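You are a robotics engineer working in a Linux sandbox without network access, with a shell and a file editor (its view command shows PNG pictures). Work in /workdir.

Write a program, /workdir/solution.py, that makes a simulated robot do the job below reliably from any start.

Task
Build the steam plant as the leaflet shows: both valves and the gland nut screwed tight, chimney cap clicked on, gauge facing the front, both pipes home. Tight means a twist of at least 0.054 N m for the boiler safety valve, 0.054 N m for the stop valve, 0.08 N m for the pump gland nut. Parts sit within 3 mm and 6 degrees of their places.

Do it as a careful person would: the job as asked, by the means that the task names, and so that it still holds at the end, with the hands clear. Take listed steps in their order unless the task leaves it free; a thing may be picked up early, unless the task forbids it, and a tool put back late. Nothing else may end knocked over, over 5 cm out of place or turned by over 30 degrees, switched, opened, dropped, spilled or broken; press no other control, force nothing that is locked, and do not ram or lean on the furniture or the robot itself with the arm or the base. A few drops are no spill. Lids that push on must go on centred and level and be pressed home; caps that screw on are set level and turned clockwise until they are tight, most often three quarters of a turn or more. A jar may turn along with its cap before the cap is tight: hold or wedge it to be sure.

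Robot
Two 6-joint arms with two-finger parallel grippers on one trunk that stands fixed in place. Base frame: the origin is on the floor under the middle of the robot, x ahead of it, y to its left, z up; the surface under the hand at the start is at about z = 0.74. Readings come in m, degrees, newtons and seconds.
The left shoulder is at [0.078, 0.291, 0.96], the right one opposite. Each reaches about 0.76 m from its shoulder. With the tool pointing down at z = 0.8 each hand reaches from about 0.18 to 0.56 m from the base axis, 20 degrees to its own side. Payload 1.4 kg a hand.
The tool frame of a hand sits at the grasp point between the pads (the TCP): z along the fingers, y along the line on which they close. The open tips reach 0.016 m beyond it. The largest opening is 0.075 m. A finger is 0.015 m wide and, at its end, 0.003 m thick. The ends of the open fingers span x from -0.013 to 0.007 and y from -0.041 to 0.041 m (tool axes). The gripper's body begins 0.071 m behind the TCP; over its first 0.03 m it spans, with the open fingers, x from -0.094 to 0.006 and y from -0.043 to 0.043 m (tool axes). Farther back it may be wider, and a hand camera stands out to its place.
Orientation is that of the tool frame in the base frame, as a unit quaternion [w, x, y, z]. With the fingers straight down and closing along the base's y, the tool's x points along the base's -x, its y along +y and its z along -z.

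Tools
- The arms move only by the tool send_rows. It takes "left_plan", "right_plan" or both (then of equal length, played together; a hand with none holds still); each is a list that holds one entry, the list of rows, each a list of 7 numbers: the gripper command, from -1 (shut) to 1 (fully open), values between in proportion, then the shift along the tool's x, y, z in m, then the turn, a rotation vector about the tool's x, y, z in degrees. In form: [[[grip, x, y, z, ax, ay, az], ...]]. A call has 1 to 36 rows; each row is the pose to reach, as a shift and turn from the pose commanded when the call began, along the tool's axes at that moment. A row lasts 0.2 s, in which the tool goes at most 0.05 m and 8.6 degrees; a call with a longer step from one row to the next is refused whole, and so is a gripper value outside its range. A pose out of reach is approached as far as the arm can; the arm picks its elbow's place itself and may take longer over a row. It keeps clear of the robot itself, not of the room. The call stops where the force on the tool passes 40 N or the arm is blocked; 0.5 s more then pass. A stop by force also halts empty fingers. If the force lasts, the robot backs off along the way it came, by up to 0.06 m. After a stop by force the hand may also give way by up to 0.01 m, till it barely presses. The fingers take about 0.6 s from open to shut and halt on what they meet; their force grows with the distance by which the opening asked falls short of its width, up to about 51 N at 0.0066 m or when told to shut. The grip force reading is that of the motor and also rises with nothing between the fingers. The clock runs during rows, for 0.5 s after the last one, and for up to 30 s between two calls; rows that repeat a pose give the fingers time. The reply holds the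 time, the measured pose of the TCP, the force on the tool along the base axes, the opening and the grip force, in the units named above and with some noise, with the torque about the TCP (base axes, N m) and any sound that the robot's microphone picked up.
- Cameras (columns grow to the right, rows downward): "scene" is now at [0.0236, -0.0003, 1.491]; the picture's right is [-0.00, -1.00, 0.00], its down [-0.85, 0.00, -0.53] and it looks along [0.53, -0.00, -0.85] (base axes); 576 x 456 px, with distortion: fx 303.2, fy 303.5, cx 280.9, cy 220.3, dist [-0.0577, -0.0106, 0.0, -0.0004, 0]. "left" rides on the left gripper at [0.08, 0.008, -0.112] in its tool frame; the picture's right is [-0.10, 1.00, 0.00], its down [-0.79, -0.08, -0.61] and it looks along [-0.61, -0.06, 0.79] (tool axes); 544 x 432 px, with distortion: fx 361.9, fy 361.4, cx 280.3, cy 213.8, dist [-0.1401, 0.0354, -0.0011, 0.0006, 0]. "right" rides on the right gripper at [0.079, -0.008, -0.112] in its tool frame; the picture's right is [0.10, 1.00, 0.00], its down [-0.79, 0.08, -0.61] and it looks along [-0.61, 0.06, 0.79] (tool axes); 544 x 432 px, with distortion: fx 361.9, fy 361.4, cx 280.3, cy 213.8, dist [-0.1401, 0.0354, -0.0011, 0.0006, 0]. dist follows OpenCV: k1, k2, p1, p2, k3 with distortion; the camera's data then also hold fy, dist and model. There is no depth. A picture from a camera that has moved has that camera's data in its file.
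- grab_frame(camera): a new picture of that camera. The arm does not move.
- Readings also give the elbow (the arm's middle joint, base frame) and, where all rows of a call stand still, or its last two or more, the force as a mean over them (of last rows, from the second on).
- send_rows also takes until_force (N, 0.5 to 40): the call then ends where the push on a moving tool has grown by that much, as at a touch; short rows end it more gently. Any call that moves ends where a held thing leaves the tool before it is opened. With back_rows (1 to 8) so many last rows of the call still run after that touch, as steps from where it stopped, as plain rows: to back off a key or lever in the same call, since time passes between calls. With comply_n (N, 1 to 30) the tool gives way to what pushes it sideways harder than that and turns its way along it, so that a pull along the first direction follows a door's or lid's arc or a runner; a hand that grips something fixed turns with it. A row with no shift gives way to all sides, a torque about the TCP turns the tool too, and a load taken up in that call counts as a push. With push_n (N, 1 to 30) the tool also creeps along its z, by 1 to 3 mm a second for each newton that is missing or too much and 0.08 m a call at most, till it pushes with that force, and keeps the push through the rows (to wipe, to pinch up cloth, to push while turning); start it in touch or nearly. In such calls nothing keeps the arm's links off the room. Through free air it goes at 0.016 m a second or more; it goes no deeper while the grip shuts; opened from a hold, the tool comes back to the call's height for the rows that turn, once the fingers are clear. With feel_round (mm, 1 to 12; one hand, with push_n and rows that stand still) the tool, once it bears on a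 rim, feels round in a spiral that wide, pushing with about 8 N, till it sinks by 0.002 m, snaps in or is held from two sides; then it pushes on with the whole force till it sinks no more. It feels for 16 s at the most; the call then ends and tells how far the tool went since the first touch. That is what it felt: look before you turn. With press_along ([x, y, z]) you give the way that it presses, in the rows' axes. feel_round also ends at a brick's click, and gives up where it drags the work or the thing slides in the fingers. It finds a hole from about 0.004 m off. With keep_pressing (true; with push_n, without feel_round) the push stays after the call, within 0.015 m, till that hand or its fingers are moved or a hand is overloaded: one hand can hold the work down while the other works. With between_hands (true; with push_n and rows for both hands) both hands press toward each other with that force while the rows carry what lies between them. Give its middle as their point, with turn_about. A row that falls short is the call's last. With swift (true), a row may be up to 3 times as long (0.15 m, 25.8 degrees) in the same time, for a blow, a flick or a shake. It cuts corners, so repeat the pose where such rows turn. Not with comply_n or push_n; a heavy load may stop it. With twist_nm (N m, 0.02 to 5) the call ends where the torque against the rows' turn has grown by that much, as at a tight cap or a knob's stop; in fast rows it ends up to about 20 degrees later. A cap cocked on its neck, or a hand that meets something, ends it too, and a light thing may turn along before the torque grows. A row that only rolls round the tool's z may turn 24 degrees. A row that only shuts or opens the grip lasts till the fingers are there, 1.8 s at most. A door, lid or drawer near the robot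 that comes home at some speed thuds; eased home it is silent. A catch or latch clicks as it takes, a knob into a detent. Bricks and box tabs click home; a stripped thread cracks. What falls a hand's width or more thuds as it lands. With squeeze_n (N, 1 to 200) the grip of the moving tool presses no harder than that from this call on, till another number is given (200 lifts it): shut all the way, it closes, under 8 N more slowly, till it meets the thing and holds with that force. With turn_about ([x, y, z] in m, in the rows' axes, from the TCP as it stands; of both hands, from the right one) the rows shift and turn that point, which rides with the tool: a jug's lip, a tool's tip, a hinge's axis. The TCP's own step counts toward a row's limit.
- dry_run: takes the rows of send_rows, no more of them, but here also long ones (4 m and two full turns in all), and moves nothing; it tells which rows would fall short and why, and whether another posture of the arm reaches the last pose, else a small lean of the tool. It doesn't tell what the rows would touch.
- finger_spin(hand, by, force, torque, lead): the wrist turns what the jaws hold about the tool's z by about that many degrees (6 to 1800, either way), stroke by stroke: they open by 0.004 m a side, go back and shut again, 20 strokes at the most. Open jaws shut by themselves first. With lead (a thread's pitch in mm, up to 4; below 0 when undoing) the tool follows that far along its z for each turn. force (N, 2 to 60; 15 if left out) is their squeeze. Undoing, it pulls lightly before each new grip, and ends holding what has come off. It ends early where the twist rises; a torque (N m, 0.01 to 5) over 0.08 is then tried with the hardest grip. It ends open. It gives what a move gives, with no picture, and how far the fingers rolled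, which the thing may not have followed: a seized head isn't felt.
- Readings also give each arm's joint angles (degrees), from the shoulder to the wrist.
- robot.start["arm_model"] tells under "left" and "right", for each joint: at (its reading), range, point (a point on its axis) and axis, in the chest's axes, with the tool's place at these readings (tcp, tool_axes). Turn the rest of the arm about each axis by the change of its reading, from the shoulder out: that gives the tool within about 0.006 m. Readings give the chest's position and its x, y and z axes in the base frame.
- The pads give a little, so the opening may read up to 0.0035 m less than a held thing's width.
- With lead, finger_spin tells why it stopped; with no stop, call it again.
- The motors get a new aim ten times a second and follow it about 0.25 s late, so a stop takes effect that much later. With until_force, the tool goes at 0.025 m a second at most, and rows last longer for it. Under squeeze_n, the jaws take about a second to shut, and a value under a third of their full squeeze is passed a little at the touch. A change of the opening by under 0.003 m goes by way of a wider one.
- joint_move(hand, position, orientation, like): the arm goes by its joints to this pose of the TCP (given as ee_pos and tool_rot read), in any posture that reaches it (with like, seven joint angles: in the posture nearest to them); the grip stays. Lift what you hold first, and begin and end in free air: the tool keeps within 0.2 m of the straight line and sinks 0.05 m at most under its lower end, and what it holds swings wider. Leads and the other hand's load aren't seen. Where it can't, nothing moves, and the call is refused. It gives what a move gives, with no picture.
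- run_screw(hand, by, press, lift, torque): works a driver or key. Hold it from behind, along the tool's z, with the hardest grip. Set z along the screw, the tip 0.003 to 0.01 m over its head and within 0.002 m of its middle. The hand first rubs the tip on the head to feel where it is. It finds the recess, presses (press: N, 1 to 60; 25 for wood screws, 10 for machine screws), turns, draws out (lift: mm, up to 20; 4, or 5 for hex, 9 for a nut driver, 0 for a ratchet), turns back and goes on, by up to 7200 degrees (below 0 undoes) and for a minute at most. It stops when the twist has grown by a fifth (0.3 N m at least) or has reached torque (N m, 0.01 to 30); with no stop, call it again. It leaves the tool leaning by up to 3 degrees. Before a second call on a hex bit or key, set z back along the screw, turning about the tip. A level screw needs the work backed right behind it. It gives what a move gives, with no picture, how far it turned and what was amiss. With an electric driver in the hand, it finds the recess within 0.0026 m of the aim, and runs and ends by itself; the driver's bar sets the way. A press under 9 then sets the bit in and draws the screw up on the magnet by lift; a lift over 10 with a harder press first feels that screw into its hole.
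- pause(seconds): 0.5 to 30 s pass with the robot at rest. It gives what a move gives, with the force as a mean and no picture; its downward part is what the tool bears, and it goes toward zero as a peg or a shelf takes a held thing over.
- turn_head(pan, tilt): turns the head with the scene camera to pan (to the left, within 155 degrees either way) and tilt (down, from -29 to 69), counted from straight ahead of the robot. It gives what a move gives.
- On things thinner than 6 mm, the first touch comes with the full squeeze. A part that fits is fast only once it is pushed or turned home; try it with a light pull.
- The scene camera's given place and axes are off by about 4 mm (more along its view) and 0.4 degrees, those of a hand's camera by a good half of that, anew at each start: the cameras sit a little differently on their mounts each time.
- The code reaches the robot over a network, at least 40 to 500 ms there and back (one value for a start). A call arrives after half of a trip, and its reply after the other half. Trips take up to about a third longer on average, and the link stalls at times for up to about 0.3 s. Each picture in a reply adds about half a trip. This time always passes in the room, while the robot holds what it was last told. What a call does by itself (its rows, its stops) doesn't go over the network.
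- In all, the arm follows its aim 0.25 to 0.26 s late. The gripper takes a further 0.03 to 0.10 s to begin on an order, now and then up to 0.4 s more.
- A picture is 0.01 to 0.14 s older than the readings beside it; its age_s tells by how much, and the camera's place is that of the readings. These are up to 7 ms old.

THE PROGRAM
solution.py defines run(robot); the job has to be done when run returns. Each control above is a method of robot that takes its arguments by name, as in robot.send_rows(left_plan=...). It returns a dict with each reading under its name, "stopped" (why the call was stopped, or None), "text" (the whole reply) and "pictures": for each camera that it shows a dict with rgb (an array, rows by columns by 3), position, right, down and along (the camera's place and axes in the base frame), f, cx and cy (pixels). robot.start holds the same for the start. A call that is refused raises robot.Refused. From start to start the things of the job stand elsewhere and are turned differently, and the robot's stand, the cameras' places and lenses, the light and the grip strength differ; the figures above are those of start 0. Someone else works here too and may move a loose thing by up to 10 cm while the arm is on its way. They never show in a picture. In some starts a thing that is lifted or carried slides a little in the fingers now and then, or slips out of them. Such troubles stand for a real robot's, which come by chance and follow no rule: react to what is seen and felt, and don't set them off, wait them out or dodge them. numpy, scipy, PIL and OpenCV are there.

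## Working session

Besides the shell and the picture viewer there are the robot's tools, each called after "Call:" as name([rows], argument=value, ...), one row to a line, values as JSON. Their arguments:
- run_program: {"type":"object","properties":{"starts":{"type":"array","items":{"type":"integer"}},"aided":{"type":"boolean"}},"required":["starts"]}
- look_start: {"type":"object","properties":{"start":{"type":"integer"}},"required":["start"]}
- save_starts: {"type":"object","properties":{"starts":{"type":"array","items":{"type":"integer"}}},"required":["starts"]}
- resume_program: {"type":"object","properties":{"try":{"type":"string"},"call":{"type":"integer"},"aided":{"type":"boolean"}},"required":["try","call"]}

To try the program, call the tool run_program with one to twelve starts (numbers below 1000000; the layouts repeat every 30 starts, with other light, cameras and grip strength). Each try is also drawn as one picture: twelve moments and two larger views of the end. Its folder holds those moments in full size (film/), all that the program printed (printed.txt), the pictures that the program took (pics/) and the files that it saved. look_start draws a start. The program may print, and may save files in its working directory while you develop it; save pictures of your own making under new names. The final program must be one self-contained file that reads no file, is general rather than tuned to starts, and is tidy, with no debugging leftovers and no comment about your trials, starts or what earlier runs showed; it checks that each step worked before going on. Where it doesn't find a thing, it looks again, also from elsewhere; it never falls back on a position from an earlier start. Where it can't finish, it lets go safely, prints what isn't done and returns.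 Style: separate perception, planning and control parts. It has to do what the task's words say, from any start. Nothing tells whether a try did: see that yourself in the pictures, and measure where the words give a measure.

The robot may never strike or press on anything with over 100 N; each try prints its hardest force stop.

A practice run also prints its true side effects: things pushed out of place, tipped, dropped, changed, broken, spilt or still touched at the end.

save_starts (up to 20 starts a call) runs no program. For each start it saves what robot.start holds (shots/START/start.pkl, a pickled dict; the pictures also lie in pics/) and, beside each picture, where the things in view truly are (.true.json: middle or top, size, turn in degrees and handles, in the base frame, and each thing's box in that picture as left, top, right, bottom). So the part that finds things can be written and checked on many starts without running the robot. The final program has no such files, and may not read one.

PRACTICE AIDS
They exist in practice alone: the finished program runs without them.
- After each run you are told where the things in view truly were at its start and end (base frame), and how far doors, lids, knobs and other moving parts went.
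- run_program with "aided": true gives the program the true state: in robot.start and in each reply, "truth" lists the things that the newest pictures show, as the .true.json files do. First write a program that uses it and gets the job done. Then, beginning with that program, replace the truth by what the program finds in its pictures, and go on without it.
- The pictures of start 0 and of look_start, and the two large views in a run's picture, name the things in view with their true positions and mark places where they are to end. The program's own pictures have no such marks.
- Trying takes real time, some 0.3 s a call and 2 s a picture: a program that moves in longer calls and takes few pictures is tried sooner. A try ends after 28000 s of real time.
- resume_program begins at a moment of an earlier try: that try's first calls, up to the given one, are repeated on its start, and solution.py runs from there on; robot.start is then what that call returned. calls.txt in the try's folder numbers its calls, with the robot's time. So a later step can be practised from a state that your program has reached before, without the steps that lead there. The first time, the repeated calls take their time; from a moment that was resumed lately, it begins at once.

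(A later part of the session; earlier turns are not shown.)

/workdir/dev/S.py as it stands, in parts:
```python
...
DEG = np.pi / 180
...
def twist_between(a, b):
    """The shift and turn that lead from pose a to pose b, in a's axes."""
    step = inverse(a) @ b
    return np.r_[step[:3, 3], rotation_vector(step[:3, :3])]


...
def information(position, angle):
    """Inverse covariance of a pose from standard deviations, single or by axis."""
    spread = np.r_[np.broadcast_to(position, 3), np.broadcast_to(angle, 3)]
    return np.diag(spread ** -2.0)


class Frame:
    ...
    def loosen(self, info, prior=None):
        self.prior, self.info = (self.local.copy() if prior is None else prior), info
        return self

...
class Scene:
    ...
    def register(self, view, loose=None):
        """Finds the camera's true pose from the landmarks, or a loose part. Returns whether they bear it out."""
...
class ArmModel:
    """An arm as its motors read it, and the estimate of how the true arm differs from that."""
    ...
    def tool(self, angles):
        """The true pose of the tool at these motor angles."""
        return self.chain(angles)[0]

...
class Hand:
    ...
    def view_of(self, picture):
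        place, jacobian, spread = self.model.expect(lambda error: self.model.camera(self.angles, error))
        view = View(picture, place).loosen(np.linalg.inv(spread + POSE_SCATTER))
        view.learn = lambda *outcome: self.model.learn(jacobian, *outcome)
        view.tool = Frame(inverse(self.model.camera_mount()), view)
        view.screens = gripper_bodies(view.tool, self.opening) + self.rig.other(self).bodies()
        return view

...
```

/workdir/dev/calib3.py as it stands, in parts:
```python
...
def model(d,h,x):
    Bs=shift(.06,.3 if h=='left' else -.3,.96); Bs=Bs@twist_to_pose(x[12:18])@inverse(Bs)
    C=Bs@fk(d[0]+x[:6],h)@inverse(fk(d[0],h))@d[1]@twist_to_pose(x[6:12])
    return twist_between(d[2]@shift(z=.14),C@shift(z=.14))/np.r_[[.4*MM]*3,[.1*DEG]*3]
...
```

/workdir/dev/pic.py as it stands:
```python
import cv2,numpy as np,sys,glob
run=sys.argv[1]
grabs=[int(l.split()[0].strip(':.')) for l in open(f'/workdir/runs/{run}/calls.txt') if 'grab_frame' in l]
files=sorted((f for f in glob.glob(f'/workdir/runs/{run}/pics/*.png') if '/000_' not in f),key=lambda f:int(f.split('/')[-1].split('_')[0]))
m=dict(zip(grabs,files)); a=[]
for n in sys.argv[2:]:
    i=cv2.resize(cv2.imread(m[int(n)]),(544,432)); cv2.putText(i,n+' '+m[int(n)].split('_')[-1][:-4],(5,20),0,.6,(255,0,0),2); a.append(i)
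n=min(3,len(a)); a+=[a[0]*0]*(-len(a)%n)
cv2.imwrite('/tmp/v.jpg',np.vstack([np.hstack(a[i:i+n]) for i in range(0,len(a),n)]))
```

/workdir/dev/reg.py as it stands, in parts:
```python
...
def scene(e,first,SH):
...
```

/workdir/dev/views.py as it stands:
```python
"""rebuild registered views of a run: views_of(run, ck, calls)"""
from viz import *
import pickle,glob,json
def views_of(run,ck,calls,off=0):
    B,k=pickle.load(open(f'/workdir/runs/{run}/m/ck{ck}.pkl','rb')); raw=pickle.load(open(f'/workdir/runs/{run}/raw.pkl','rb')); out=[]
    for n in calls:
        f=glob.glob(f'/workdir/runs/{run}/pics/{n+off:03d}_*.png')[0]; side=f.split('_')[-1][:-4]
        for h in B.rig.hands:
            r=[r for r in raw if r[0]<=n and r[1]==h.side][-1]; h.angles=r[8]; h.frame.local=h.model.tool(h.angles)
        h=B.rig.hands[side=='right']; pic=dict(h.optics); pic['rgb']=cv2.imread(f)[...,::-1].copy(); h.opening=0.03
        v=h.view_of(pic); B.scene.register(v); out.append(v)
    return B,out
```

```bash
cd /workdir && cat > /tmp/q1.py <<'E'
import pickle,glob,numpy as np
from S import *
np.set_printoptions(precision=1,suppress=True,linewidth=200)
import re
for f in sorted(glob.glob('/workdir/runs/0[23]*_start*/raw.pkl')):
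    run=f.split('/')[-2]
    if run<'027': continue
    raw=pickle.load(open(f,'rb'))
    if not raw: continue
    for n,side,fn,load,q,aim,lead,aim2,q2,F,T in raw:
        lag=(aim2-lead-q2)/DEG
        if fn=='follow' and not load and abs(lag).max()>3:
            print(run,n,side,'q',q2/DEG,'aim',aim2/DEG,'F',F,T)
E
dev/py /tmp/q1.py | head -50; cat > /tmp/q2.py <<'E'
import pickle,numpy as np
from S import *
s=pickle.load(open('/workdir/shots/0/start.pkl','rb'))
m=ArmModel('left',s); print(m.low/DEG,m.high/DEG)
E
dev/py /tmp/q2.py
```

```text
027_start22 95 left q [-20.6  62.6 -27.7  -7.6  21.6 -33.8] aim [-20.7  63.5 -28.6  -4.1  22.1 -33.5] F [-3.   1.4 -0.4] [-0.1 -0.2 -0. ]
027_start22 99 left q [-20.6  68.9 -34.5  -8.4  21.2 -32.1] aim [-20.8  68.9 -33.6  -3.5  21.3 -32.4] F [-5.5  3.5 -0.1] [-0.1 -0.4 -0. ]
027_start22 103 left q [-20.8  67.9 -32.4  -8.2  21.2 -32.3] aim [-20.8  68.8 -33.5  -3.6  21.3 -32.4] F [-6.   3.5  0.5] [-0.1 -0.3  0.1]
027_start22 107 left q [-20.8  67.7 -32.2  -8.1  21.  -32.4] aim [-20.9  68.9 -33.5  -3.6  21.4 -32.5] F [-6.6  3.2  1.1] [-0.1 -0.2 -0. ]
027_start22 503 left q [-17.   53.9 -64.1 -17.8  -2.6  -5.6] aim [-17.   54.7 -68.2  -2.   -2.6  -5.6] F [-19.8   6.2 -13.2] [-0.3 -1.   0. ]
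027_start22 507 left q [-29.6  44.7 -19.1 -32.8  19.3 101.9] aim [-30.8  37.2 -13.1 -22.   17.4 103.3] F [-1.8  1.   0.6] [-0.  -0.  -0.1]
027_start22 509 left q [-28.2  49.7 -14.2 -43.5  18.6 100.1] aim [-29.4  39.5  -4.3 -34.7  16.8 101.2] F [-1.5  0.1 -0.6] [ 0. -0.  0.]
027_start22 511 left q [-27.8  51.  -14.7 -45.2  18.1  99.6] aim [-28.9  40.2  -3.4 -35.9  17.2 101.2] F [ 4.5 -4.5 -1.6] [ 0.2  0.1 -0.1]
027_start22 516 left q [-27.6  51.7 -14.3 -47.6  18.3  98.5] aim [-28.   41.1  -1.9 -38.6  17.2 100.5] F [ 2.1 -2.9  1.2] [ 0.3 -0.1 -0.1]
027_start22 517 left q [-27.3  52.5 -14.  -49.5  17.8  98.5] aim [-27.9  41.6  -1.2 -39.9  17.3 100.3] F [ 3.8 -4.4  1.1] [ 0.3  0.1 -0.1]
027_start22 525 left q [-28.6  67.1 -48.  -48.4  25.   96.8] aim [-29.7  53.8 -28.5 -46.   23.9  98.7] F [ 3.9 -2.3  0. ] [ 0.   0.  -0.1]
027_start22 527 left q [-28.7  77.1 -64.  -47.1  26.9  97.3] aim [-28.4  78.5 -71.3 -43.3  25.8  96.3] F [ 5.1 -3.7 -1.8] [0.  0.  0.1]
027_start22 537 left q [ 54.   -6.5   9.9 -18.2  -1.4  -5.4] aim [ 53.9  -4.    6.3 -17.2  -1.8  -5.4] F [1.7 1.5 0.7] [ 0. -0. -0.]
027_start22 567 left q [-13.5  45.8 -39.8 -14.3 -20.2 -75.9] aim [-12.9  48.3 -47.2  -9.5 -20.5 -77.4] F [ 0.4  0.3 -0.8] [-0.1 -0.   0. ]
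027_start22 568 left q [-12.7  45.1 -43.3  -9.8 -19.9 -75.8] aim [-12.2  48.  -49.8  -5.7 -20.2 -77.3] F [-3.3 -1.2 -0.9] [ 0.1 -0.   0. ]
027_start22 607 left q [ -4.2  38.  -11.9 -59.5   3.3   5.8] aim [ -3.7  39.4 -14.9 -58.1   2.    4.9] F [-0.5  0.5 -0.3] [-0.  0. -0.]
027_start22 609 left q [ -3.4  48.7 -18.2 -64.    2.6   5.1] aim [ -2.9  50.  -21.8 -62.    1.6   4.1] F [-3.   0.6 -0.3] [-0. -0.  0.]
027_start22 611 left q [ -3.2  51.1 -20.2 -63.6   2.4   4.8] aim [ -2.8  52.  -23.5 -61.7   1.3   4. ] F [-6.1  0.8  0.3] [ 0.1 -0.1  0.1]
027_start22 613 left q [ -3.   53.3 -22.1 -64.1   2.3   4.8] aim [ -2.7  54.5 -25.5 -62.2   1.2   3.9] F [-1.2 -0.1 -1. ] [ 0. -0.  0.]
027_start22 614 left q [ -3.   54.5 -22.8 -64.5   2.3   4.7] aim [ -2.7  55.9 -26.7 -62.4   1.2   3.8] F [-3.4 -0.2 -0.5] [ 0. -0.  0.]
027_start22 676 right q [ 11.7  61.  -54.5  -6.2  31.9 101.3] aim [ 11.2  61.5 -55.   -3.   32.1 101.6] F [-8.6 -0.4 -1.1] [ 0.  -0.2 -0. ]
027_start22 719 left q [  4.6  32.6  27.  -89.2 -58.4  -3.1] aim [  5.1  33.1  24.  -84.4 -59.6  -5. ] F [-2.6 -1.   0.7] [0.1 0.  0. ]
027_start22 724 left q [  27.5   18.7   25.6  -41.   -40.9 -103.5] aim [  27.9   19.9   22.5  -38.4  -41.2 -105.3] F [ 0.6 -0.6  0.3] [0. 0. 0.]
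027_start24 976 left q [-22.5  29.8  26.7 -51.3  21.5 -64.5] aim [-20.8  33.4  27.6 -48.4  21.7 -65. ] F [-1.3 -1.8  4.3] [-0.1 -0.1  0. ]
027_start24 978 left q [-21.2  30.   27.3 -54.5  21.3 -66. ] aim [-19.3  34.   29.1 -50.6  21.3 -66.4] F [-2.  -0.5  5.5] [-0.1 -0.2  0. ]
027_start8 327 left q [ 25.1  56.4 -43.5  -5.  -50.5  48.1] aim [ 25.3  56.6 -43.4  -2.  -50.3  48. ] F [ 3.4  2.4 -0.3] [ 0.1 -0.1 -0. ]
028_start1 159 left q [ -0.   57.8 -36.5  -7.4   0.4   0.4] aim [ -0.2  57.8 -36.6  -3.8   0.4   0.6] F [-8.2 -0.4 -1.5] [ 0.  -0.3  0. ]
029_start98 521 left q [ -46.7   61.   -57.7  -11.5   -3.6 -103.9] aim [ -46.6   61.7  -58.7   -6.8   -3.6 -104.1] F [-2.6  3.9 -0.6] [-0.2 -0.1  0. ]
029_start98 522 left q [ -46.7   61.   -57.7  -11.4   -3.6 -103.9] aim [ -46.6   61.7  -58.7   -6.8   -3.6 -104.1] F [-0.7  1.3 -1.3] [-0.2 -0.1  0. ]
029_start98 552 left q [-14.8  62.9 -56.2 -12.8  -3.8  14.1] aim [-14.8  63.7 -58.4  -9.3  -3.8  14.1] F [-6.7  1.5 -2.1] [-0.1 -0.2  0. ]
029_start98 553 left q [-14.8  62.8 -56.3 -12.8  -3.8  14.1] aim [-14.8  63.7 -58.4  -9.3  -3.8  14.1] F [-5.3  1.3 -1.7] [-0.1 -0.2  0. ]
030_start128 324 left q [ -5.6  41.9 -51.5  -8.4  -2.7   2.6] aim [ -5.7  43.  -53.9  -3.9  -2.6   2.7] F [-1.2  0.8 -2.5] [-0.  -0.2 -0. ]
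030_start128 325 left q [ -5.7  42.2 -52.7  -8.5  -2.7   2.6] aim [ -5.7  43.  -53.9  -3.9  -2.6   2.7] F [-3.8  0.7 -3.1] [-0.  -0.2  0. ]
030_start128 502 left q [-15.   63.2 -60.  -14.5  -3.3  13.9] aim [-15.   65.  -60.8  -7.7  -3.3  13.9] F [-6.5  1.3 -2.2] [-0.1 -0.4  0. ]
030_start128 503 left q [-15.   63.9 -59.9 -14.6  -3.3  13.9] aim [-15.   65.  -60.8  -7.7  -3.3  13.9] F [-7.7  1.9 -2.2] [-0.1 -0.4  0. ]
030_start142 831 right q [ 23.8  62.7 -51.7 -30.9  27.  112.3] aim [ 23.9  63.7 -54.8 -29.2  26.6 112.4] F [-6.  -1.5 -0.5] [ 0. -0. -0.]
030_start93 749 left q [-35.7  51.2 -53.3 -16.   -1.3 -57.4] aim [-35.7  48.9 -50.2 -17.6  -1.3 -57.3] F [-0.1  0.1 -0.4] [-0. -0. -0.]
030_start97 867 left q [ -5.3  31.5  11.9 -55.3 -40.9 -70.2] aim [ -5.9  35.   11.7 -57.5 -39.7 -70.9] F [-4.6  2.9  9.3] [-0.   0.3 -0.1]
030_start97 868 left q [ -5.3  31.6  11.9 -55.3 -41.  -70.2] aim [ -5.9  35.   11.7 -57.5 -39.7 -70.9] F [-3.5  2.4  8.6] [ 0.1  0.4 -0.1]
030_start98 284 left q [ -5.4  40.6 -49.4  -7.9  -2.8   2.8] aim [ -5.4  41.6 -51.4  -4.7  -2.8   2.9] F [-4.4  0.7 -3.2] [-0.  -0.1  0. ]
030_start98 285 left q [ -5.4  40.6 -49.4  -8.   -2.8   2.8] aim [ -5.4  41.6 -51.4  -4.7  -2.8   2.9] F [-3.3  0.1 -2.4] [-0.  -0.2 -0. ]
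030_start98 932 left q [-10.5  46.5 -46.5  -8.  -13.  -80.1] aim [-10.6  46.7 -47.6  -3.5 -13.  -80.1] F [-7.1  1.1 -3.7] [-0.  -0.3  0.1]
030_start98 933 left q [-10.5  46.5 -46.7  -8.  -13.  -80.1] aim [-10.6  46.7 -47.6  -3.5 -13.  -80.1] F [-3.4  0.3 -2.1] [-0.1 -0.2 -0. ]
[-173.          -88.          -60.23921489 -178.          -88.
 -118.        ] [148. 118.  85.  -2.  88. 118.]
```

```bash
cd /workdir && grep -n "" runs/030_start128/calls.txt | sed -n 498,512p | cut -c1-260; python3 dev/pic.py 030_start128 504 505 509 511
```

```text
498:498 848.7 s grab_frame
499:499 850.5 s send_rows
500:500 851.5 s send_rows
501:501 852.8 s send_rows
502:502 853.9 s send_rows
503:503 854.9 s send_rows
504:504 855.8 s joint_move
505:505 855.9 s grab_frame
506:506 856.2 s grab_frame
507:507 859.8 s send_rows
508:508 860.9 s send_rows
509:509 861.0 s grab_frame
510:510 863.5 s send_rows
511:511 863.7 s grab_frame
512:512 869.9 s send_rowsTraceback (most recent call last):
  File "/workdir/dev/pic.py", line 7, in <module>
    i=cv2.resize(cv2.imread(m[int(n)]),(544,432)); cv2.putText(i,n+' '+m[int(n)].split('_')[-1][:-4],(5,20),0,.6,(255,0,0),2); a.append(i)
                            ~^^^^^^^^
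KeyError: 504
```

View /tmp/v.jpg

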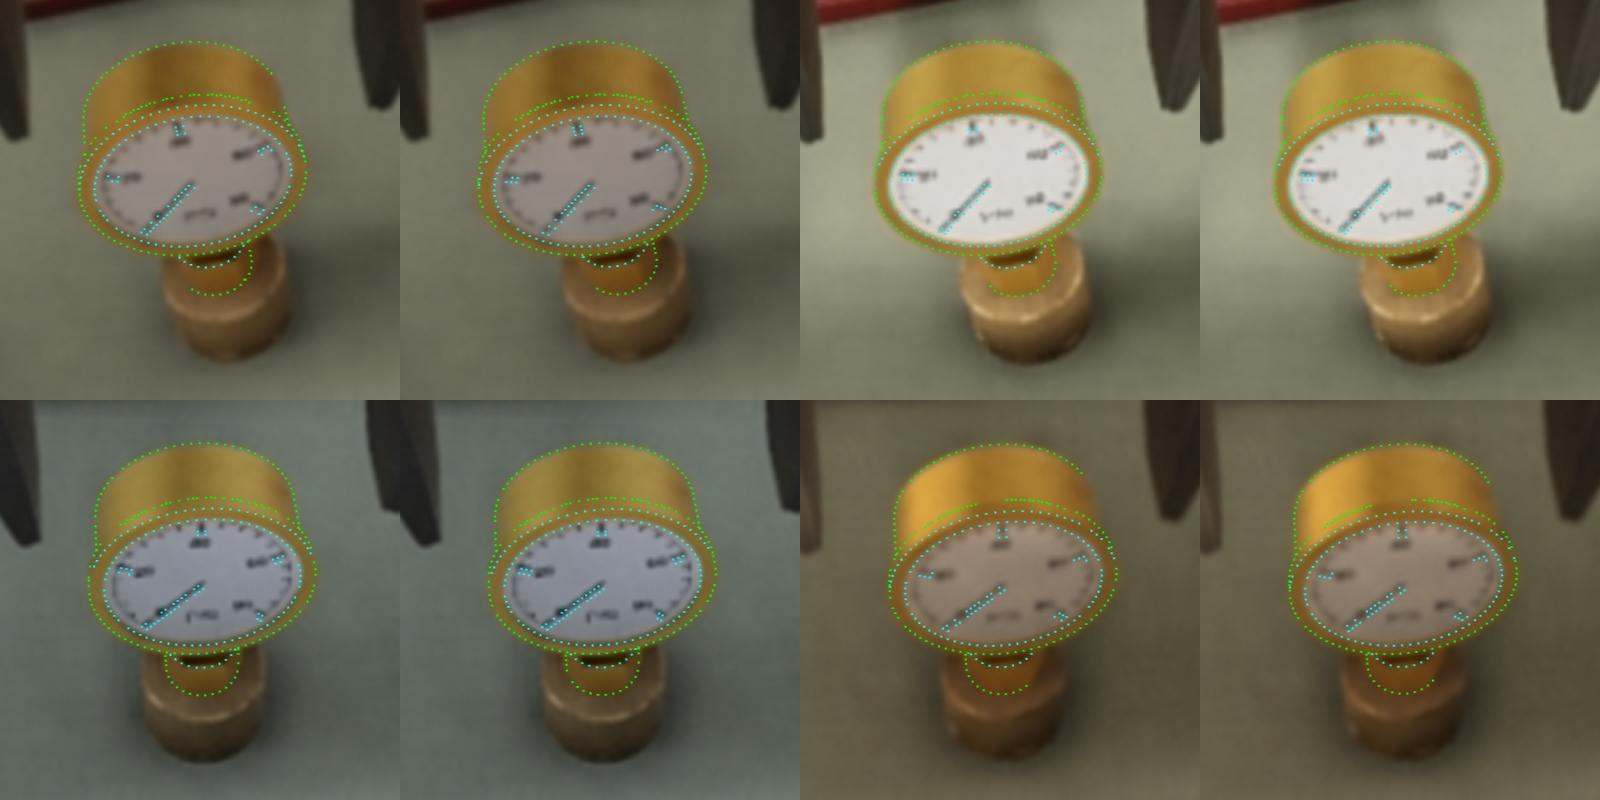

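```bash
cd /workdir && python3 dev/pic.py 030_start128 505 506 509 511
```

```text
(no output)
```

View /tmp/v.jpg

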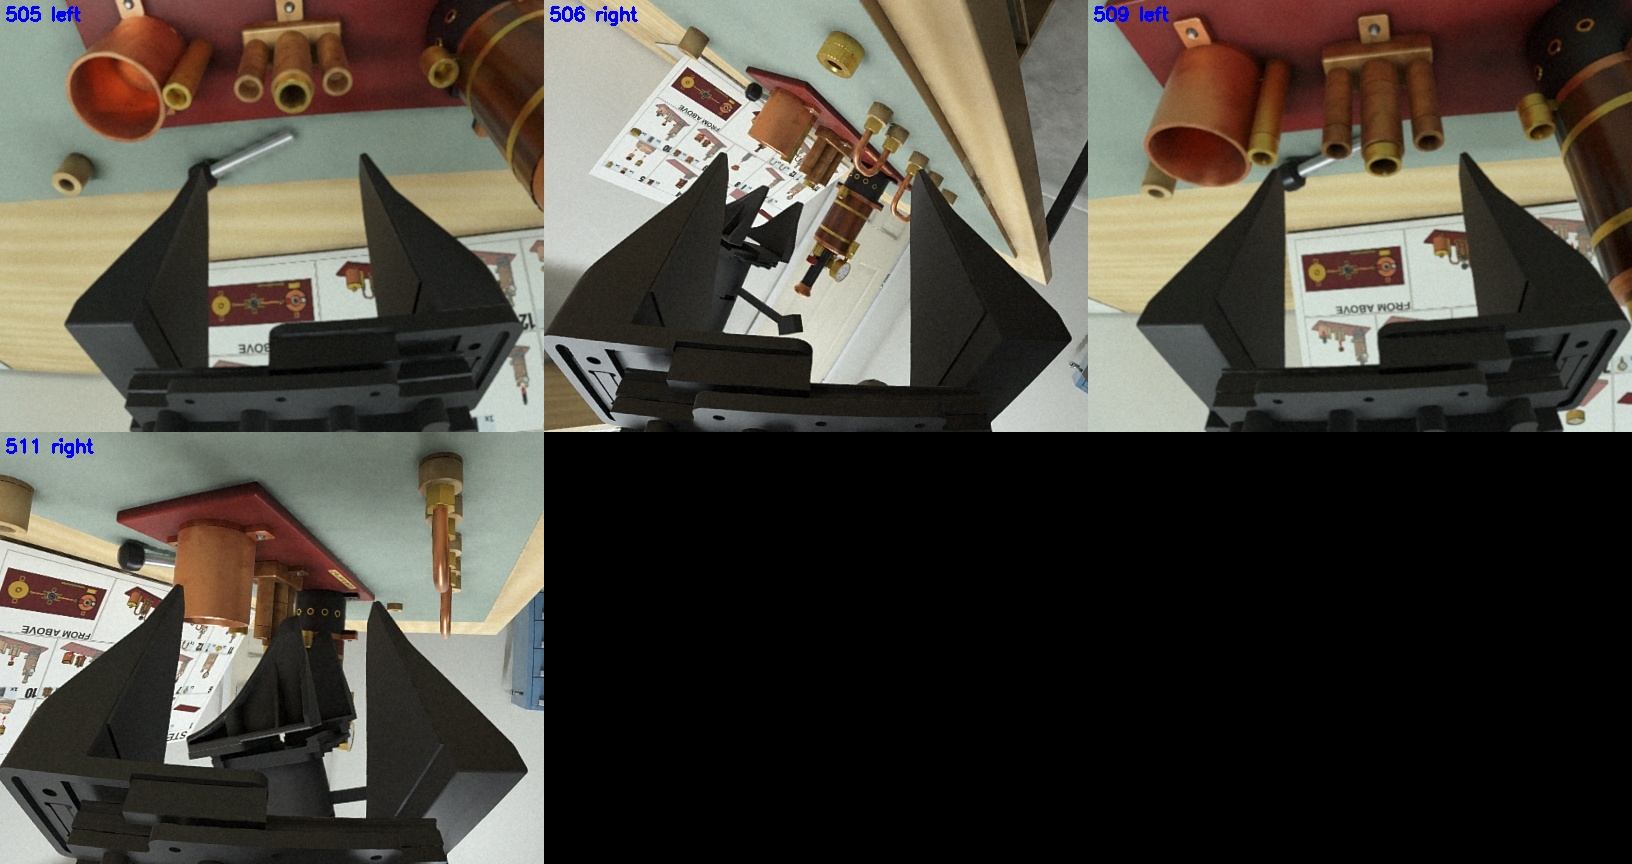

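```bash
cd /workdir && cat dev/t_find.py | head -40; ls runs/030_start128/m | tr '\n' ' '; cat src/20_fit.py
```

```text
from views import *
import re,time
def views_all(run,ck,upto,since=0):
    """registered hand views of a run between two call numbers"""
    B,k=pickle.load(open(f'/workdir/runs/{run}/m/ck{ck}.pkl','rb')); raw=pickle.load(open(f'/workdir/runs/{run}/raw.pkl','rb'))
    grabs=[int(l.split()[0].strip(':.')) for l in open(f'/workdir/runs/{run}/calls.txt') if 'grab_frame' in l]
    files=sorted((f for f in glob.glob(f'/workdir/runs/{run}/pics/*.png') if '/000_' not in f),key=lambda f:int(f.split('/')[-1].split('_')[0]))
    out=[]
    for n,f in zip(grabs,files):
        side=f.split('_')[-1][:-4]
        if not since<=n<=upto or side=='scene': continue
        for h in B.rig.hands:
            r=[r for r in raw if r[0]<=n and r[1]==h.side][-1]; h.angles=r[8]; h.frame.local=h.model.tool(h.angles); h.opening=0.0
        h=B.rig.hands[side=='right']; pic=dict(h.optics); pic['rgb']=cv2.imread(f)[...,::-1].copy()
        v=h.view_of(pic); B.scene.register(v); out.append(v)
    return B,out
if __name__=='__main__':
    B,vs=views_all('028_start28',38,38); W=B.watcher; W.surveys=0
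    for c in SURVEY_CHANGES: print([round(h.model.leeway(posture(h,s+np.array(c)))/DEG) for h in B.rig.hands for s in SURVEY])
    W.survey=lambda: list(vs); W.look_around=lambda s: vs[:5]; W.close_ups=lambda k: vs[2:4]
    P=B.scene.parts; old={n:b.middle for n,b in P.items()}
    P['cap'].local=shift(.05,0,0)@P['cap'].local; P['chimney'].local=shift(0,.012,0)@P['chimney'].local; del P['lid']
    t=time.time(); W.take_stock(); print(time.time()-t,{n:(round(b.quality,2),round(np.linalg.norm(b.middle-old[n])*1e3)) for n,b in P.items()})
    P['burner'].local=B.scene.seat_of(KINDS['burner']); W.find_again(KINDS['burner']); print(P['burner'].middle-old['burner'],P['burner'].quality,B.scene.seated)
    W.find_again(KINDS['strainer']); print(P['strainer'].middle-old['strainer'],P['strainer'].quality)
    for k in KINDS.values():
        l=B.early_leg(k,[]); print(k.name,l and l.cost,end='; ')
122_boiler.jpg 209_safety_valve.jpg 213_stop_valve.jpg 243_stop_valve.jpg 328_stop_valve.jpg 331_gauge.jpg 362_gauge.jpg 392_chimney.jpg 421_cap.jpg 451_tank.jpg 471_pump.jpg 511_pump.jpg 573_strainer.jpg 65_burner.jpg 703_gland_nut.jpg 732_lid.jpg 752_ram.jpg 785_ram.jpg 816_wide_pipe.jpg 847_narrow_pipe.jpg 93_firebox.jpg ck122.pkl ck209.pkl ck225.pkl ck243.pkl ck328.pkl ck331.pkl ck362.pkl ck38.pkl ck392.pkl ck421.pkl ck451.pkl ck471.pkl ck542.pkl ck573.pkl ck65.pkl ck703.pkl ck732.pkl ck752.pkl ck785.pkl ck816.pkl ck858.pkl ck93.pkl hand320.pkl hand716.pkl hand833.pkl last.jpg 
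# =============================================================================
# Perception: fitting poses to picture edges
# =============================================================================

def information(position, angle):
    """Inverse covariance of a pose from standard deviations, single or by axis."""
    spread = np.r_[np.broadcast_to(position, 3), np.broadcast_to(angle, 3)]
    return np.diag(spread ** -2.0)


class Frame:
    """A pose relative to a parent frame. With a prior it is free to move in a fit."""

    def __init__(self, local, parent=None):
        self.local, self.parent = np.array(local), parent
        self.prior = self.info = None

    @property
    def world(self):
        return self.local if self.parent is None else self.parent.world @ self.local

    def chain(self):
        return [self] + (self.parent.chain() if self.parent else [])

    def loosen(self, info, prior=None):
        self.prior, self.info = (self.local.copy() if prior is None else prior), info
        return self

    def loosen_about(self, point, info):
        """Frees the frame with a prior on its motion at a point, all in the parent's axes."""
        rot = self.local[:3, :3]
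        motion = np.kron(np.eye(2), rot)
        motion[:3, 3:] = cross(np.eye(3), point - self.local[:3, 3]).T @ rot
        return self.loosen(motion.T @ info @ motion)


class Body(Frame):
    def __init__(self, name, shape, local, parent=None):
        super().__init__(local, parent)
        self.name, self.shape = name, shape

    @property
    def middle(self):
        return carry(self.world, self.shape.middle)


class Camera(Frame):
    """A lens with its pose (x right, y down, z along the view) and the robot's parts before it."""

    def __init__(self, picture, local, parent=None):
        super().__init__(local, parent)
        self.size = np.array(picture["rgb"].shape[1::-1])
        self.focal = np.array([picture["f"], picture.get("fy", picture["f"])])
        self.centre = np.array([picture["cx"], picture["cy"]])
        self.lens = np.array(picture.get("dist", np.zeros(5)), float)
        self.screens = []

    def pixels(self, points):
        """Picture positions of points given in the camera's frame."""
        flat = points[..., :2] / np.maximum(points[..., 2:], 1e-3)
        x, y = flat[..., 0], flat[..., 1]
        k1, k2, p1, p2, _ = self.lens
        r2 = np.minimum(x * x + y * y, 2.0)
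        gain = 1 + r2 * (k1 + k2 * r2)
        bent = np.stack([x * gain + 2 * p1 * x * y + p2 * (r2 + 2 * x * x),
                         y * gain + 2 * p2 * x * y + p1 * (r2 + 2 * y * y)], -1)
        return bent * self.focal + self.centre

    def project(self, points):
        return self.pixels(carry(inverse(self.world), points))

    def rays(self, pixels):
        matrix = np.array([[self.focal[0], 0, self.centre[0]], [0, self.focal[1], self.centre[1]],
                           [0, 0, 1]])
        flat = cv2.undistortPoints(np.float64(pixels).reshape(-1, 1, 2), matrix, self.lens)[:, 0]
        return unit(np.c_[flat, np.ones(len(flat))]) @ self.world[:3, :3].T

    def on_level(self, pixels, height):
        eye, rays = self.world[:3, 3], self.rays(pixels)
        return eye + rays * ((height - eye[2]) / np.minimum(rays[:, 2], -1e-3))[:, None]

    def contains(self, pixels, margin=3):
        return ((pixels > margin) & (pixels < self.size - 1 - margin)).all(-1)

    def may_show(self, body):
        middle = carry(inverse(self.world), body.middle)
        near = body.shape.radius / np.linalg.norm(middle)
        return near > 0.5 or middle[2] > 0 and self.contains(self.pixels(middle), -near * self.focal[0])

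    def sees(self, points, bodies):
        """Which world points are in the picture and hidden by none of the bodies."""
        local = carry(inverse(self.world), points)
        seen = (local[:, 2] > 0.03) & self.contains(self.pixels(local))
        for body in list(bodies) + self.screens:
            if not seen.any():
                break
            to_body = inverse(body.world)
            index = np.flatnonzero(seen)
            seen[index] = ~body.shape.hides(carry(to_body, points[index]),
                                            carry(to_body, self.world[:3, 3]))
        return seen


class View(Camera):
    """A camera with the picture that it took."""

    def __init__(self, picture, local, parent=None):
        super().__init__(picture, local, parent)
        self.image = cv2.GaussianBlur(np.uint8(picture["rgb"]), (0, 0), 0.6)
        self.grain = abs(np.diff(np.float32(self.image[::3]), axis=1)).clip(max=4).mean() + 0.3
        self.learn, self.is_placed = lambda before, correction, after: None, False
        self.forget()

    def forget(self):
        """Drops the maps derived from the picture, which take much memory."""
        self._edge_maps = {}

    def sample(self, pixels):
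        grid = np.float32(pixels).reshape(-1, pixels.shape[-2], 2)
        values = cv2.remap(self.image, grid, None, cv2.INTER_LINEAR, borderMode=cv2.BORDER_REPLICATE)
        return np.float32(values).reshape(pixels.shape[:-1] + (3,))

    def edge_maps(self, blur):
        """For each of a few directions, how near a picture edge across that direction lies."""
        if blur not in self._edge_maps:
            colour = self.image @ COLOUR_AXES
            dx, dy = (cv2.Sobel(colour, cv2.CV_32F, *d) / 8 for d in ((1, 0), (0, 1)))
            xx, yy, xy = dot(dx, dx), dot(dy, dy), dot(dx, dy)
            angle, size = 0.5 * np.arctan2(2 * xy, xx - yy), np.sqrt(xx + yy)
            ratio = size / (2.0 * self.grain + 0.035 * colour[..., 0])
            crest = (size / (cv2.dilate(size, np.ones((3, 3))) + 1e-6)) ** 4
            strength = crest * ratio ** 3 / (1 + ratio ** 3)
            maps = []
            for direction in np.arange(DIRECTIONS) * np.pi / DIRECTIONS:
                layer = np.float32(strength * np.cos(angle - direction) ** 10)
                near = np.minimum(cv2.GaussianBlur(layer, (0, 0), blur) * 1.6 * blur, 1)
                maps.append(near - 0.6 * cv2.blur(near, (int(8 * blur) + 1,) * 2))
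            self._edge_maps[blur] = np.pad(np.float32(maps), [(0, 0)] + [(MAP_MARGIN,) * 2] * 2)
        return self._edge_maps[blur]


COLOUR_AXES = np.float32([[0.33, 0.34, 0.33], [0.9, -0.9, 0], [0.4, 0.4, -0.8]]).T
PROFILE_STEP = 0.5
DIRECTIONS = 8
MAP_MARGIN = 80


class Outline:
    """The visible edges of one body in one view, and their matches in the picture."""

    def __init__(self, view, body, others=(), spacing=2.0):
        self.view, self.body = view, body
        world = body.world
        eye = carry(inverse(world), view.world[:3, 3])
        points, tangent, normal, weight, rim = body.shape.outline(eye)
        index = np.flatnonzero(weight > 0)
        cell = np.c_[view.project(carry(world, points[index])) // spacing,
                     np.linalg.norm(points[index] - eye, axis=1) // (4 * MM)].astype(np.int64)
        order = np.argsort(-weight[index], kind="stable")
        keys = (cell @ [1 << 40, 1 << 20, 1])[order]
        index = index[order[np.unique(keys, return_index=True)[1]]]
        probes = points[index] + 0.25 * MM * normal[index] + MM * unit(eye - points[index])
        self.index = index[view.sees(carry(world, probes), {body, *others})]
        self.points, self.tangent = points[self.index], tangent[self.index]
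        self.normal, self.weight, self.rim = normal[self.index], weight[self.index], rim[self.index]

    def __len__(self):
        return len(self.points)

    def place(self):
        """Projects the edges: their pixels and the directions across them, outward."""
        to_camera = inverse(self.view.world) @ self.body.world
        self.camera_points = carry(to_camera, self.points)
        self.pixels = self.view.pixels(self.camera_points)
        along, out = (self.view.pixels(self.camera_points + 1e-4 * v @ to_camera[:3, :3].T)
                      - self.pixels for v in (self.tangent, self.normal))
        self.along = unit(along)
        self.across = self.along[:, ::-1] * [1, -1]
        self.across *= np.where(dot(self.across, out) < 0, -1, 1)[:, None]

    def search(self, reach):
        """Finds the edges in the picture within reach of each model edge, with their strength."""
        self.place()
        steps = np.arange(-reach - 2, reach + 2.01, PROFILE_STEP)
        line = self.pixels[:, None] + self.across[:, None] * steps[:, None]
        colour = sum(self.view.sample(line + side * self.along[:, None]) for side in (-1, 0, 1)) / 3
        colour = colour @ COLOUR_AXES
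        change = np.linalg.norm(colour[:, 3:] - colour[:, :-3], axis=2) / 1.5
        light = (colour[:, 3:, 0] + colour[:, :-3, 0]) / 2
        left, mid, right = change[:, :-2], change[:, 1:-1], change[:, 2:]
        peak = (mid > left) & (mid >= right)
        centre = (steps[3:] + steps[:-3])[1:-1] / 2
        self.offsets = centre + PROFILE_STEP * 0.5 * (left - right) / np.minimum(
            left - 2 * mid + right, -1e-6) * peak
        ratio = mid / (2.0 * self.view.grain + 0.035 * light[:, 1:-1])
        self.strength = peak * ratio ** 3 / (1 + ratio ** 3) * (1 + 0.25 * np.log1p(ratio))
        self.anchor, self.direction = self.pixels, self.across

    def match(self, spread):
        """Soft assignment: the miss of each edge in pixels, and how much it counts."""
        self.place()
        miss = self.offsets - dot(self.pixels - self.anchor, self.direction)[:, None]
        chance = self.strength * np.exp(-0.5 * (miss / spread) ** 2)
        total = chance.sum(1) + 1e-9
        mean = (chance * miss).sum(1) / total
        scatter = np.maximum((chance * miss ** 2).sum(1) / total - mean ** 2, 0)
        return mean, self.weight * total / (total + 0.2) / (1 + 2 * scatter / spread ** 2)

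    def gradient(self):
        """How each edge's pixel offset changes as its point moves in the world."""
        point = self.camera_points
        flat = point[:, :2] / point[:, 2:]
        r2 = dot(flat, flat)[:, None]
        k1, k2 = self.view.lens[:2]
        across = self.direction * self.view.focal
        across = (across * (1 + r2 * (k1 + k2 * r2))
                  + 2 * (k1 + 2 * k2 * r2) * flat * dot(flat, across)[:, None])
        return (np.c_[across, -dot(across, flat)] / point[:, 2:]) @ self.view.world[:3, :3].T

    def slide(self, reach, blur):
        """Summed edge evidence for every shift of the whole outline by up to reach pixels."""
        self.place()
        maps, side = self.view.edge_maps(blur), 2 * reach + 1
        bins = np.round(np.arctan2(self.across[:, 1], self.across[:, 0]) / np.pi * DIRECTIONS)
        corners = np.round(self.pixels.clip(0, self.view.size - 1)).astype(int) + MAP_MARGIN - reach
        score = np.zeros((side, side), np.float32)
        for (u, v), layer, weight in zip(corners, bins.astype(int) % DIRECTIONS, self.weight):
            score += maps[layer, v:v + side, u:u + side] * np.float32(weight)
        return score

    def support(self, spread=0.9):
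        """The share of the edges that the picture bears out."""
        if len(self) < 5:
            return 0.0
        self.search(2)
        found = np.minimum(self.strength, 1) * np.exp(-0.5 * (self.offsets / spread) ** 2)
        return float(np.average(found.max(1), weights=self.weight ** 2))


EDGE_NOISE = 1.2


def normal_equations(outlines, free, spread):
    count = 6 * len(free)
    matrix, vector = np.zeros((count, count)), np.zeros(count)
    for outline in outlines:
        miss, weight = outline.match(spread)
        gradient, world = outline.gradient(), carry(outline.body.world, outline.points)
        jacobian = np.zeros((len(miss), count))
        moved, watching = outline.body.chain(), outline.view.chain()
        for i, frame in enumerate(free):
            sign = (frame in moved) - (frame in watching)
            if sign:
                place = frame.world
                local = gradient @ place[:3, :3]
                jacobian[:, 6 * i:6 * i + 6] = sign * np.c_[
                    local, cross(carry(inverse(place), world), local)]
        weighted = jacobian.T * (weight / (EDGE_NOISE ** 2 + spread ** 2))
        matrix += weighted @ jacobian
        vector += weighted @ miss
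    for i, frame in enumerate(free):
        block = slice(6 * i, 6 * i + 6)
        matrix[block, block] += frame.info
        vector[block] -= frame.info @ twist_between(frame.prior, frame.local)
    return matrix, vector


def fit(pairs, free, others=(), spreads=(4, 2, 1, 0.7), rounds=4):
    """Moves the free frames till the bodies' edges meet the pictures' edges.

    Returns the outlines by (view, body) and each free frame's covariance."""
    matrix, outlines = np.eye(6 * len(free)), {}
    for stage, spread in enumerate(spreads):
        if stage in (0, len(spreads) - 2):
            outlines = {pair: Outline(*pair, others) for pair in pairs}
        seen = [outline for outline in outlines.values() if len(outline) > 4]
        for outline in seen:
            outline.search(np.ceil(2.5 * spread + 1))
        for _ in range(rounds):
            matrix, vector = normal_equations(seen, free, spread)
            step = np.linalg.solve(matrix, vector).reshape(-1, 6)
            for frame, twist in zip(free, step):
                frame.local = frame.local @ twist_to_pose(1.3 * twist)
    covariance = np.linalg.inv(matrix)
    return outlines, [covariance[6 * i:6 * i + 6, 6 * i:6 * i + 6] for i in range(len(free))]


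def best_shift(score):
    row, column = np.unravel_index(score.argmax(), score.shape)
    return np.array([column, row]) - len(score) // 2
```

```bash
cd /workdir && cat > /tmp/q3.py <<'E'
from t_find import *
np.set_printoptions(precision=2,suppress=True,linewidth=200)
run='030_start128'
B,k=pickle.load(open(f'/workdir/runs/{run}/m/ck542.pkl','rb')); raw=pickle.load(open(f'/workdir/runs/{run}/raw.pkl','rb'))
grabs=[int(l.split()[0].strip(':.')) for l in open(f'/workdir/runs/{run}/calls.txt') if 'grab_frame' in l]
files=sorted((f for f in glob.glob(f'/workdir/runs/{run}/pics/*.png') if '/000_' not in f),key=lambda f:int(f.split('/')[-1].split('_')[0]))
for n,f in zip(grabs,files):
    side=f.split('_')[-1][:-4]
    if not 470<=n<=541 or side!='left': continue
    for h in B.rig.hands:
        r=[r for r in raw if r[0]<=n and r[1]==h.side][-1]; h.angles=r[8]; h.frame.local=h.model.tool(h.angles); h.opening=0.065
    h=B.rig.hands[0]; pic=dict(h.optics); pic['rgb']=cv2.imread(f)[...,::-1].copy()
    v=h.view_of(pic); v.learn=lambda *a:None
    ok=B.scene.register(v)
    v=h.view_of(pic); v.learn=lambda *a:None; info=v.info.copy(); p0=v.local.copy()
    v.loosen(information(6*MM,2*DEG)); ok2=B.scene.register(v)
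    c=twist_between(p0,v.local)
    print(n,ok,ok2,h.angles/DEG,'corr',c/np.repeat([MM,DEG],3),'chi',round(c@info@c), 'sd',np.sqrt(np.diag(np.linalg.inv(info)))/np.repeat([MM,DEG],3))
E
dev/py /tmp/q3.py
```

```text
475 True True [-33.48  62.09 -51.11 -13.3   -4.99  62.1 ] corr [ 4.23 -0.01 -0.29  0.32 -0.13  0.03] chi 53 sd [0.61 0.64 0.63 0.16 0.15 0.15]
477 True True [-34.27  63.22 -47.82 -18.74  -3.69  62.8 ] corr [ 3.88 -0.26 -0.72  0.19 -0.12  0.04] chi 44 sd [0.61 0.64 0.63 0.16 0.15 0.15]
487 True True [-15.31  63.41 -46.71 -19.53  -2.9   14.5 ] corr [ 0.19 -1.65 -0.56 -0.01 -0.26  0.09] chi 12 sd [0.61 0.62 0.61 0.15 0.15 0.15]
497 True True [-14.99  63.93 -44.69 -22.6   -3.3   13.9 ] corr [-0.65 -1.57 -0.19  0.03 -0.05  0.11] chi 8 sd [0.61 0.62 0.61 0.15 0.15 0.15]
505 True True [-14.99  63.92 -59.88 -14.59  -3.3   13.9 ] corr [ 0.48 -7.66 -1.79 -0.75 -0.16  0.05] chi 188 sd [0.61 0.62 0.61 0.15 0.15 0.15]
509 False False [-17.88  35.44   3.61 -60.91   2.11  14.  ] corr [0. 0. 0. 0. 0. 0.] chi 0 sd [0.61 0.61 0.61 0.15 0.15 0.15]
520 True True [-15.92  48.1  -32.22 -19.73  -3.51  -2.2 ] corr [-0.65  1.49  0.19  0.13 -0.07  0.26] chi 11 sd [0.61 0.61 0.61 0.15 0.15 0.15]
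522 True True [ -21.29   26.49   32.31 -100.79    9.4    13.8 ] corr [ 0.12  0.79  0.55 -0.01  0.26 -0.04] chi 6 sd [0.62 0.61 0.62 0.15 0.15 0.15]
527 True True [-21.84  27.15  19.98 -79.53   6.88 -13.4 ] corr [-0.42  0.86 -0.19 -0.    0.11 -0.  ] chi 3 sd [0.61 0.61 0.61 0.15 0.15 0.15]
531 True True [ -3.47   9.04  34.92 -87.67  -3.19  -2.4 ] corr [-1.48  0.72  1.27 -0.    0.01  0.06] chi 12 sd [0.61 0.61 0.61 0.15 0.15 0.15]
535 True True [  -7.69   25.63   63.92 -151.68  -23.19 -103.9 ] corr [ 1.6   0.14 -0.11  0.12 -0.01 -0.3 ] chi 11 sd [0.62 0.64 0.62 0.16 0.15 0.15]
539 True True [ -5.68  17.87  -4.18 -37.67  -3.39  -2.1 ] corr [-0.4   2.15  1.33  0.25 -0.15  0.04] chi 21 sd [0.61 0.61 0.61 0.15 0.15 0.15]
```

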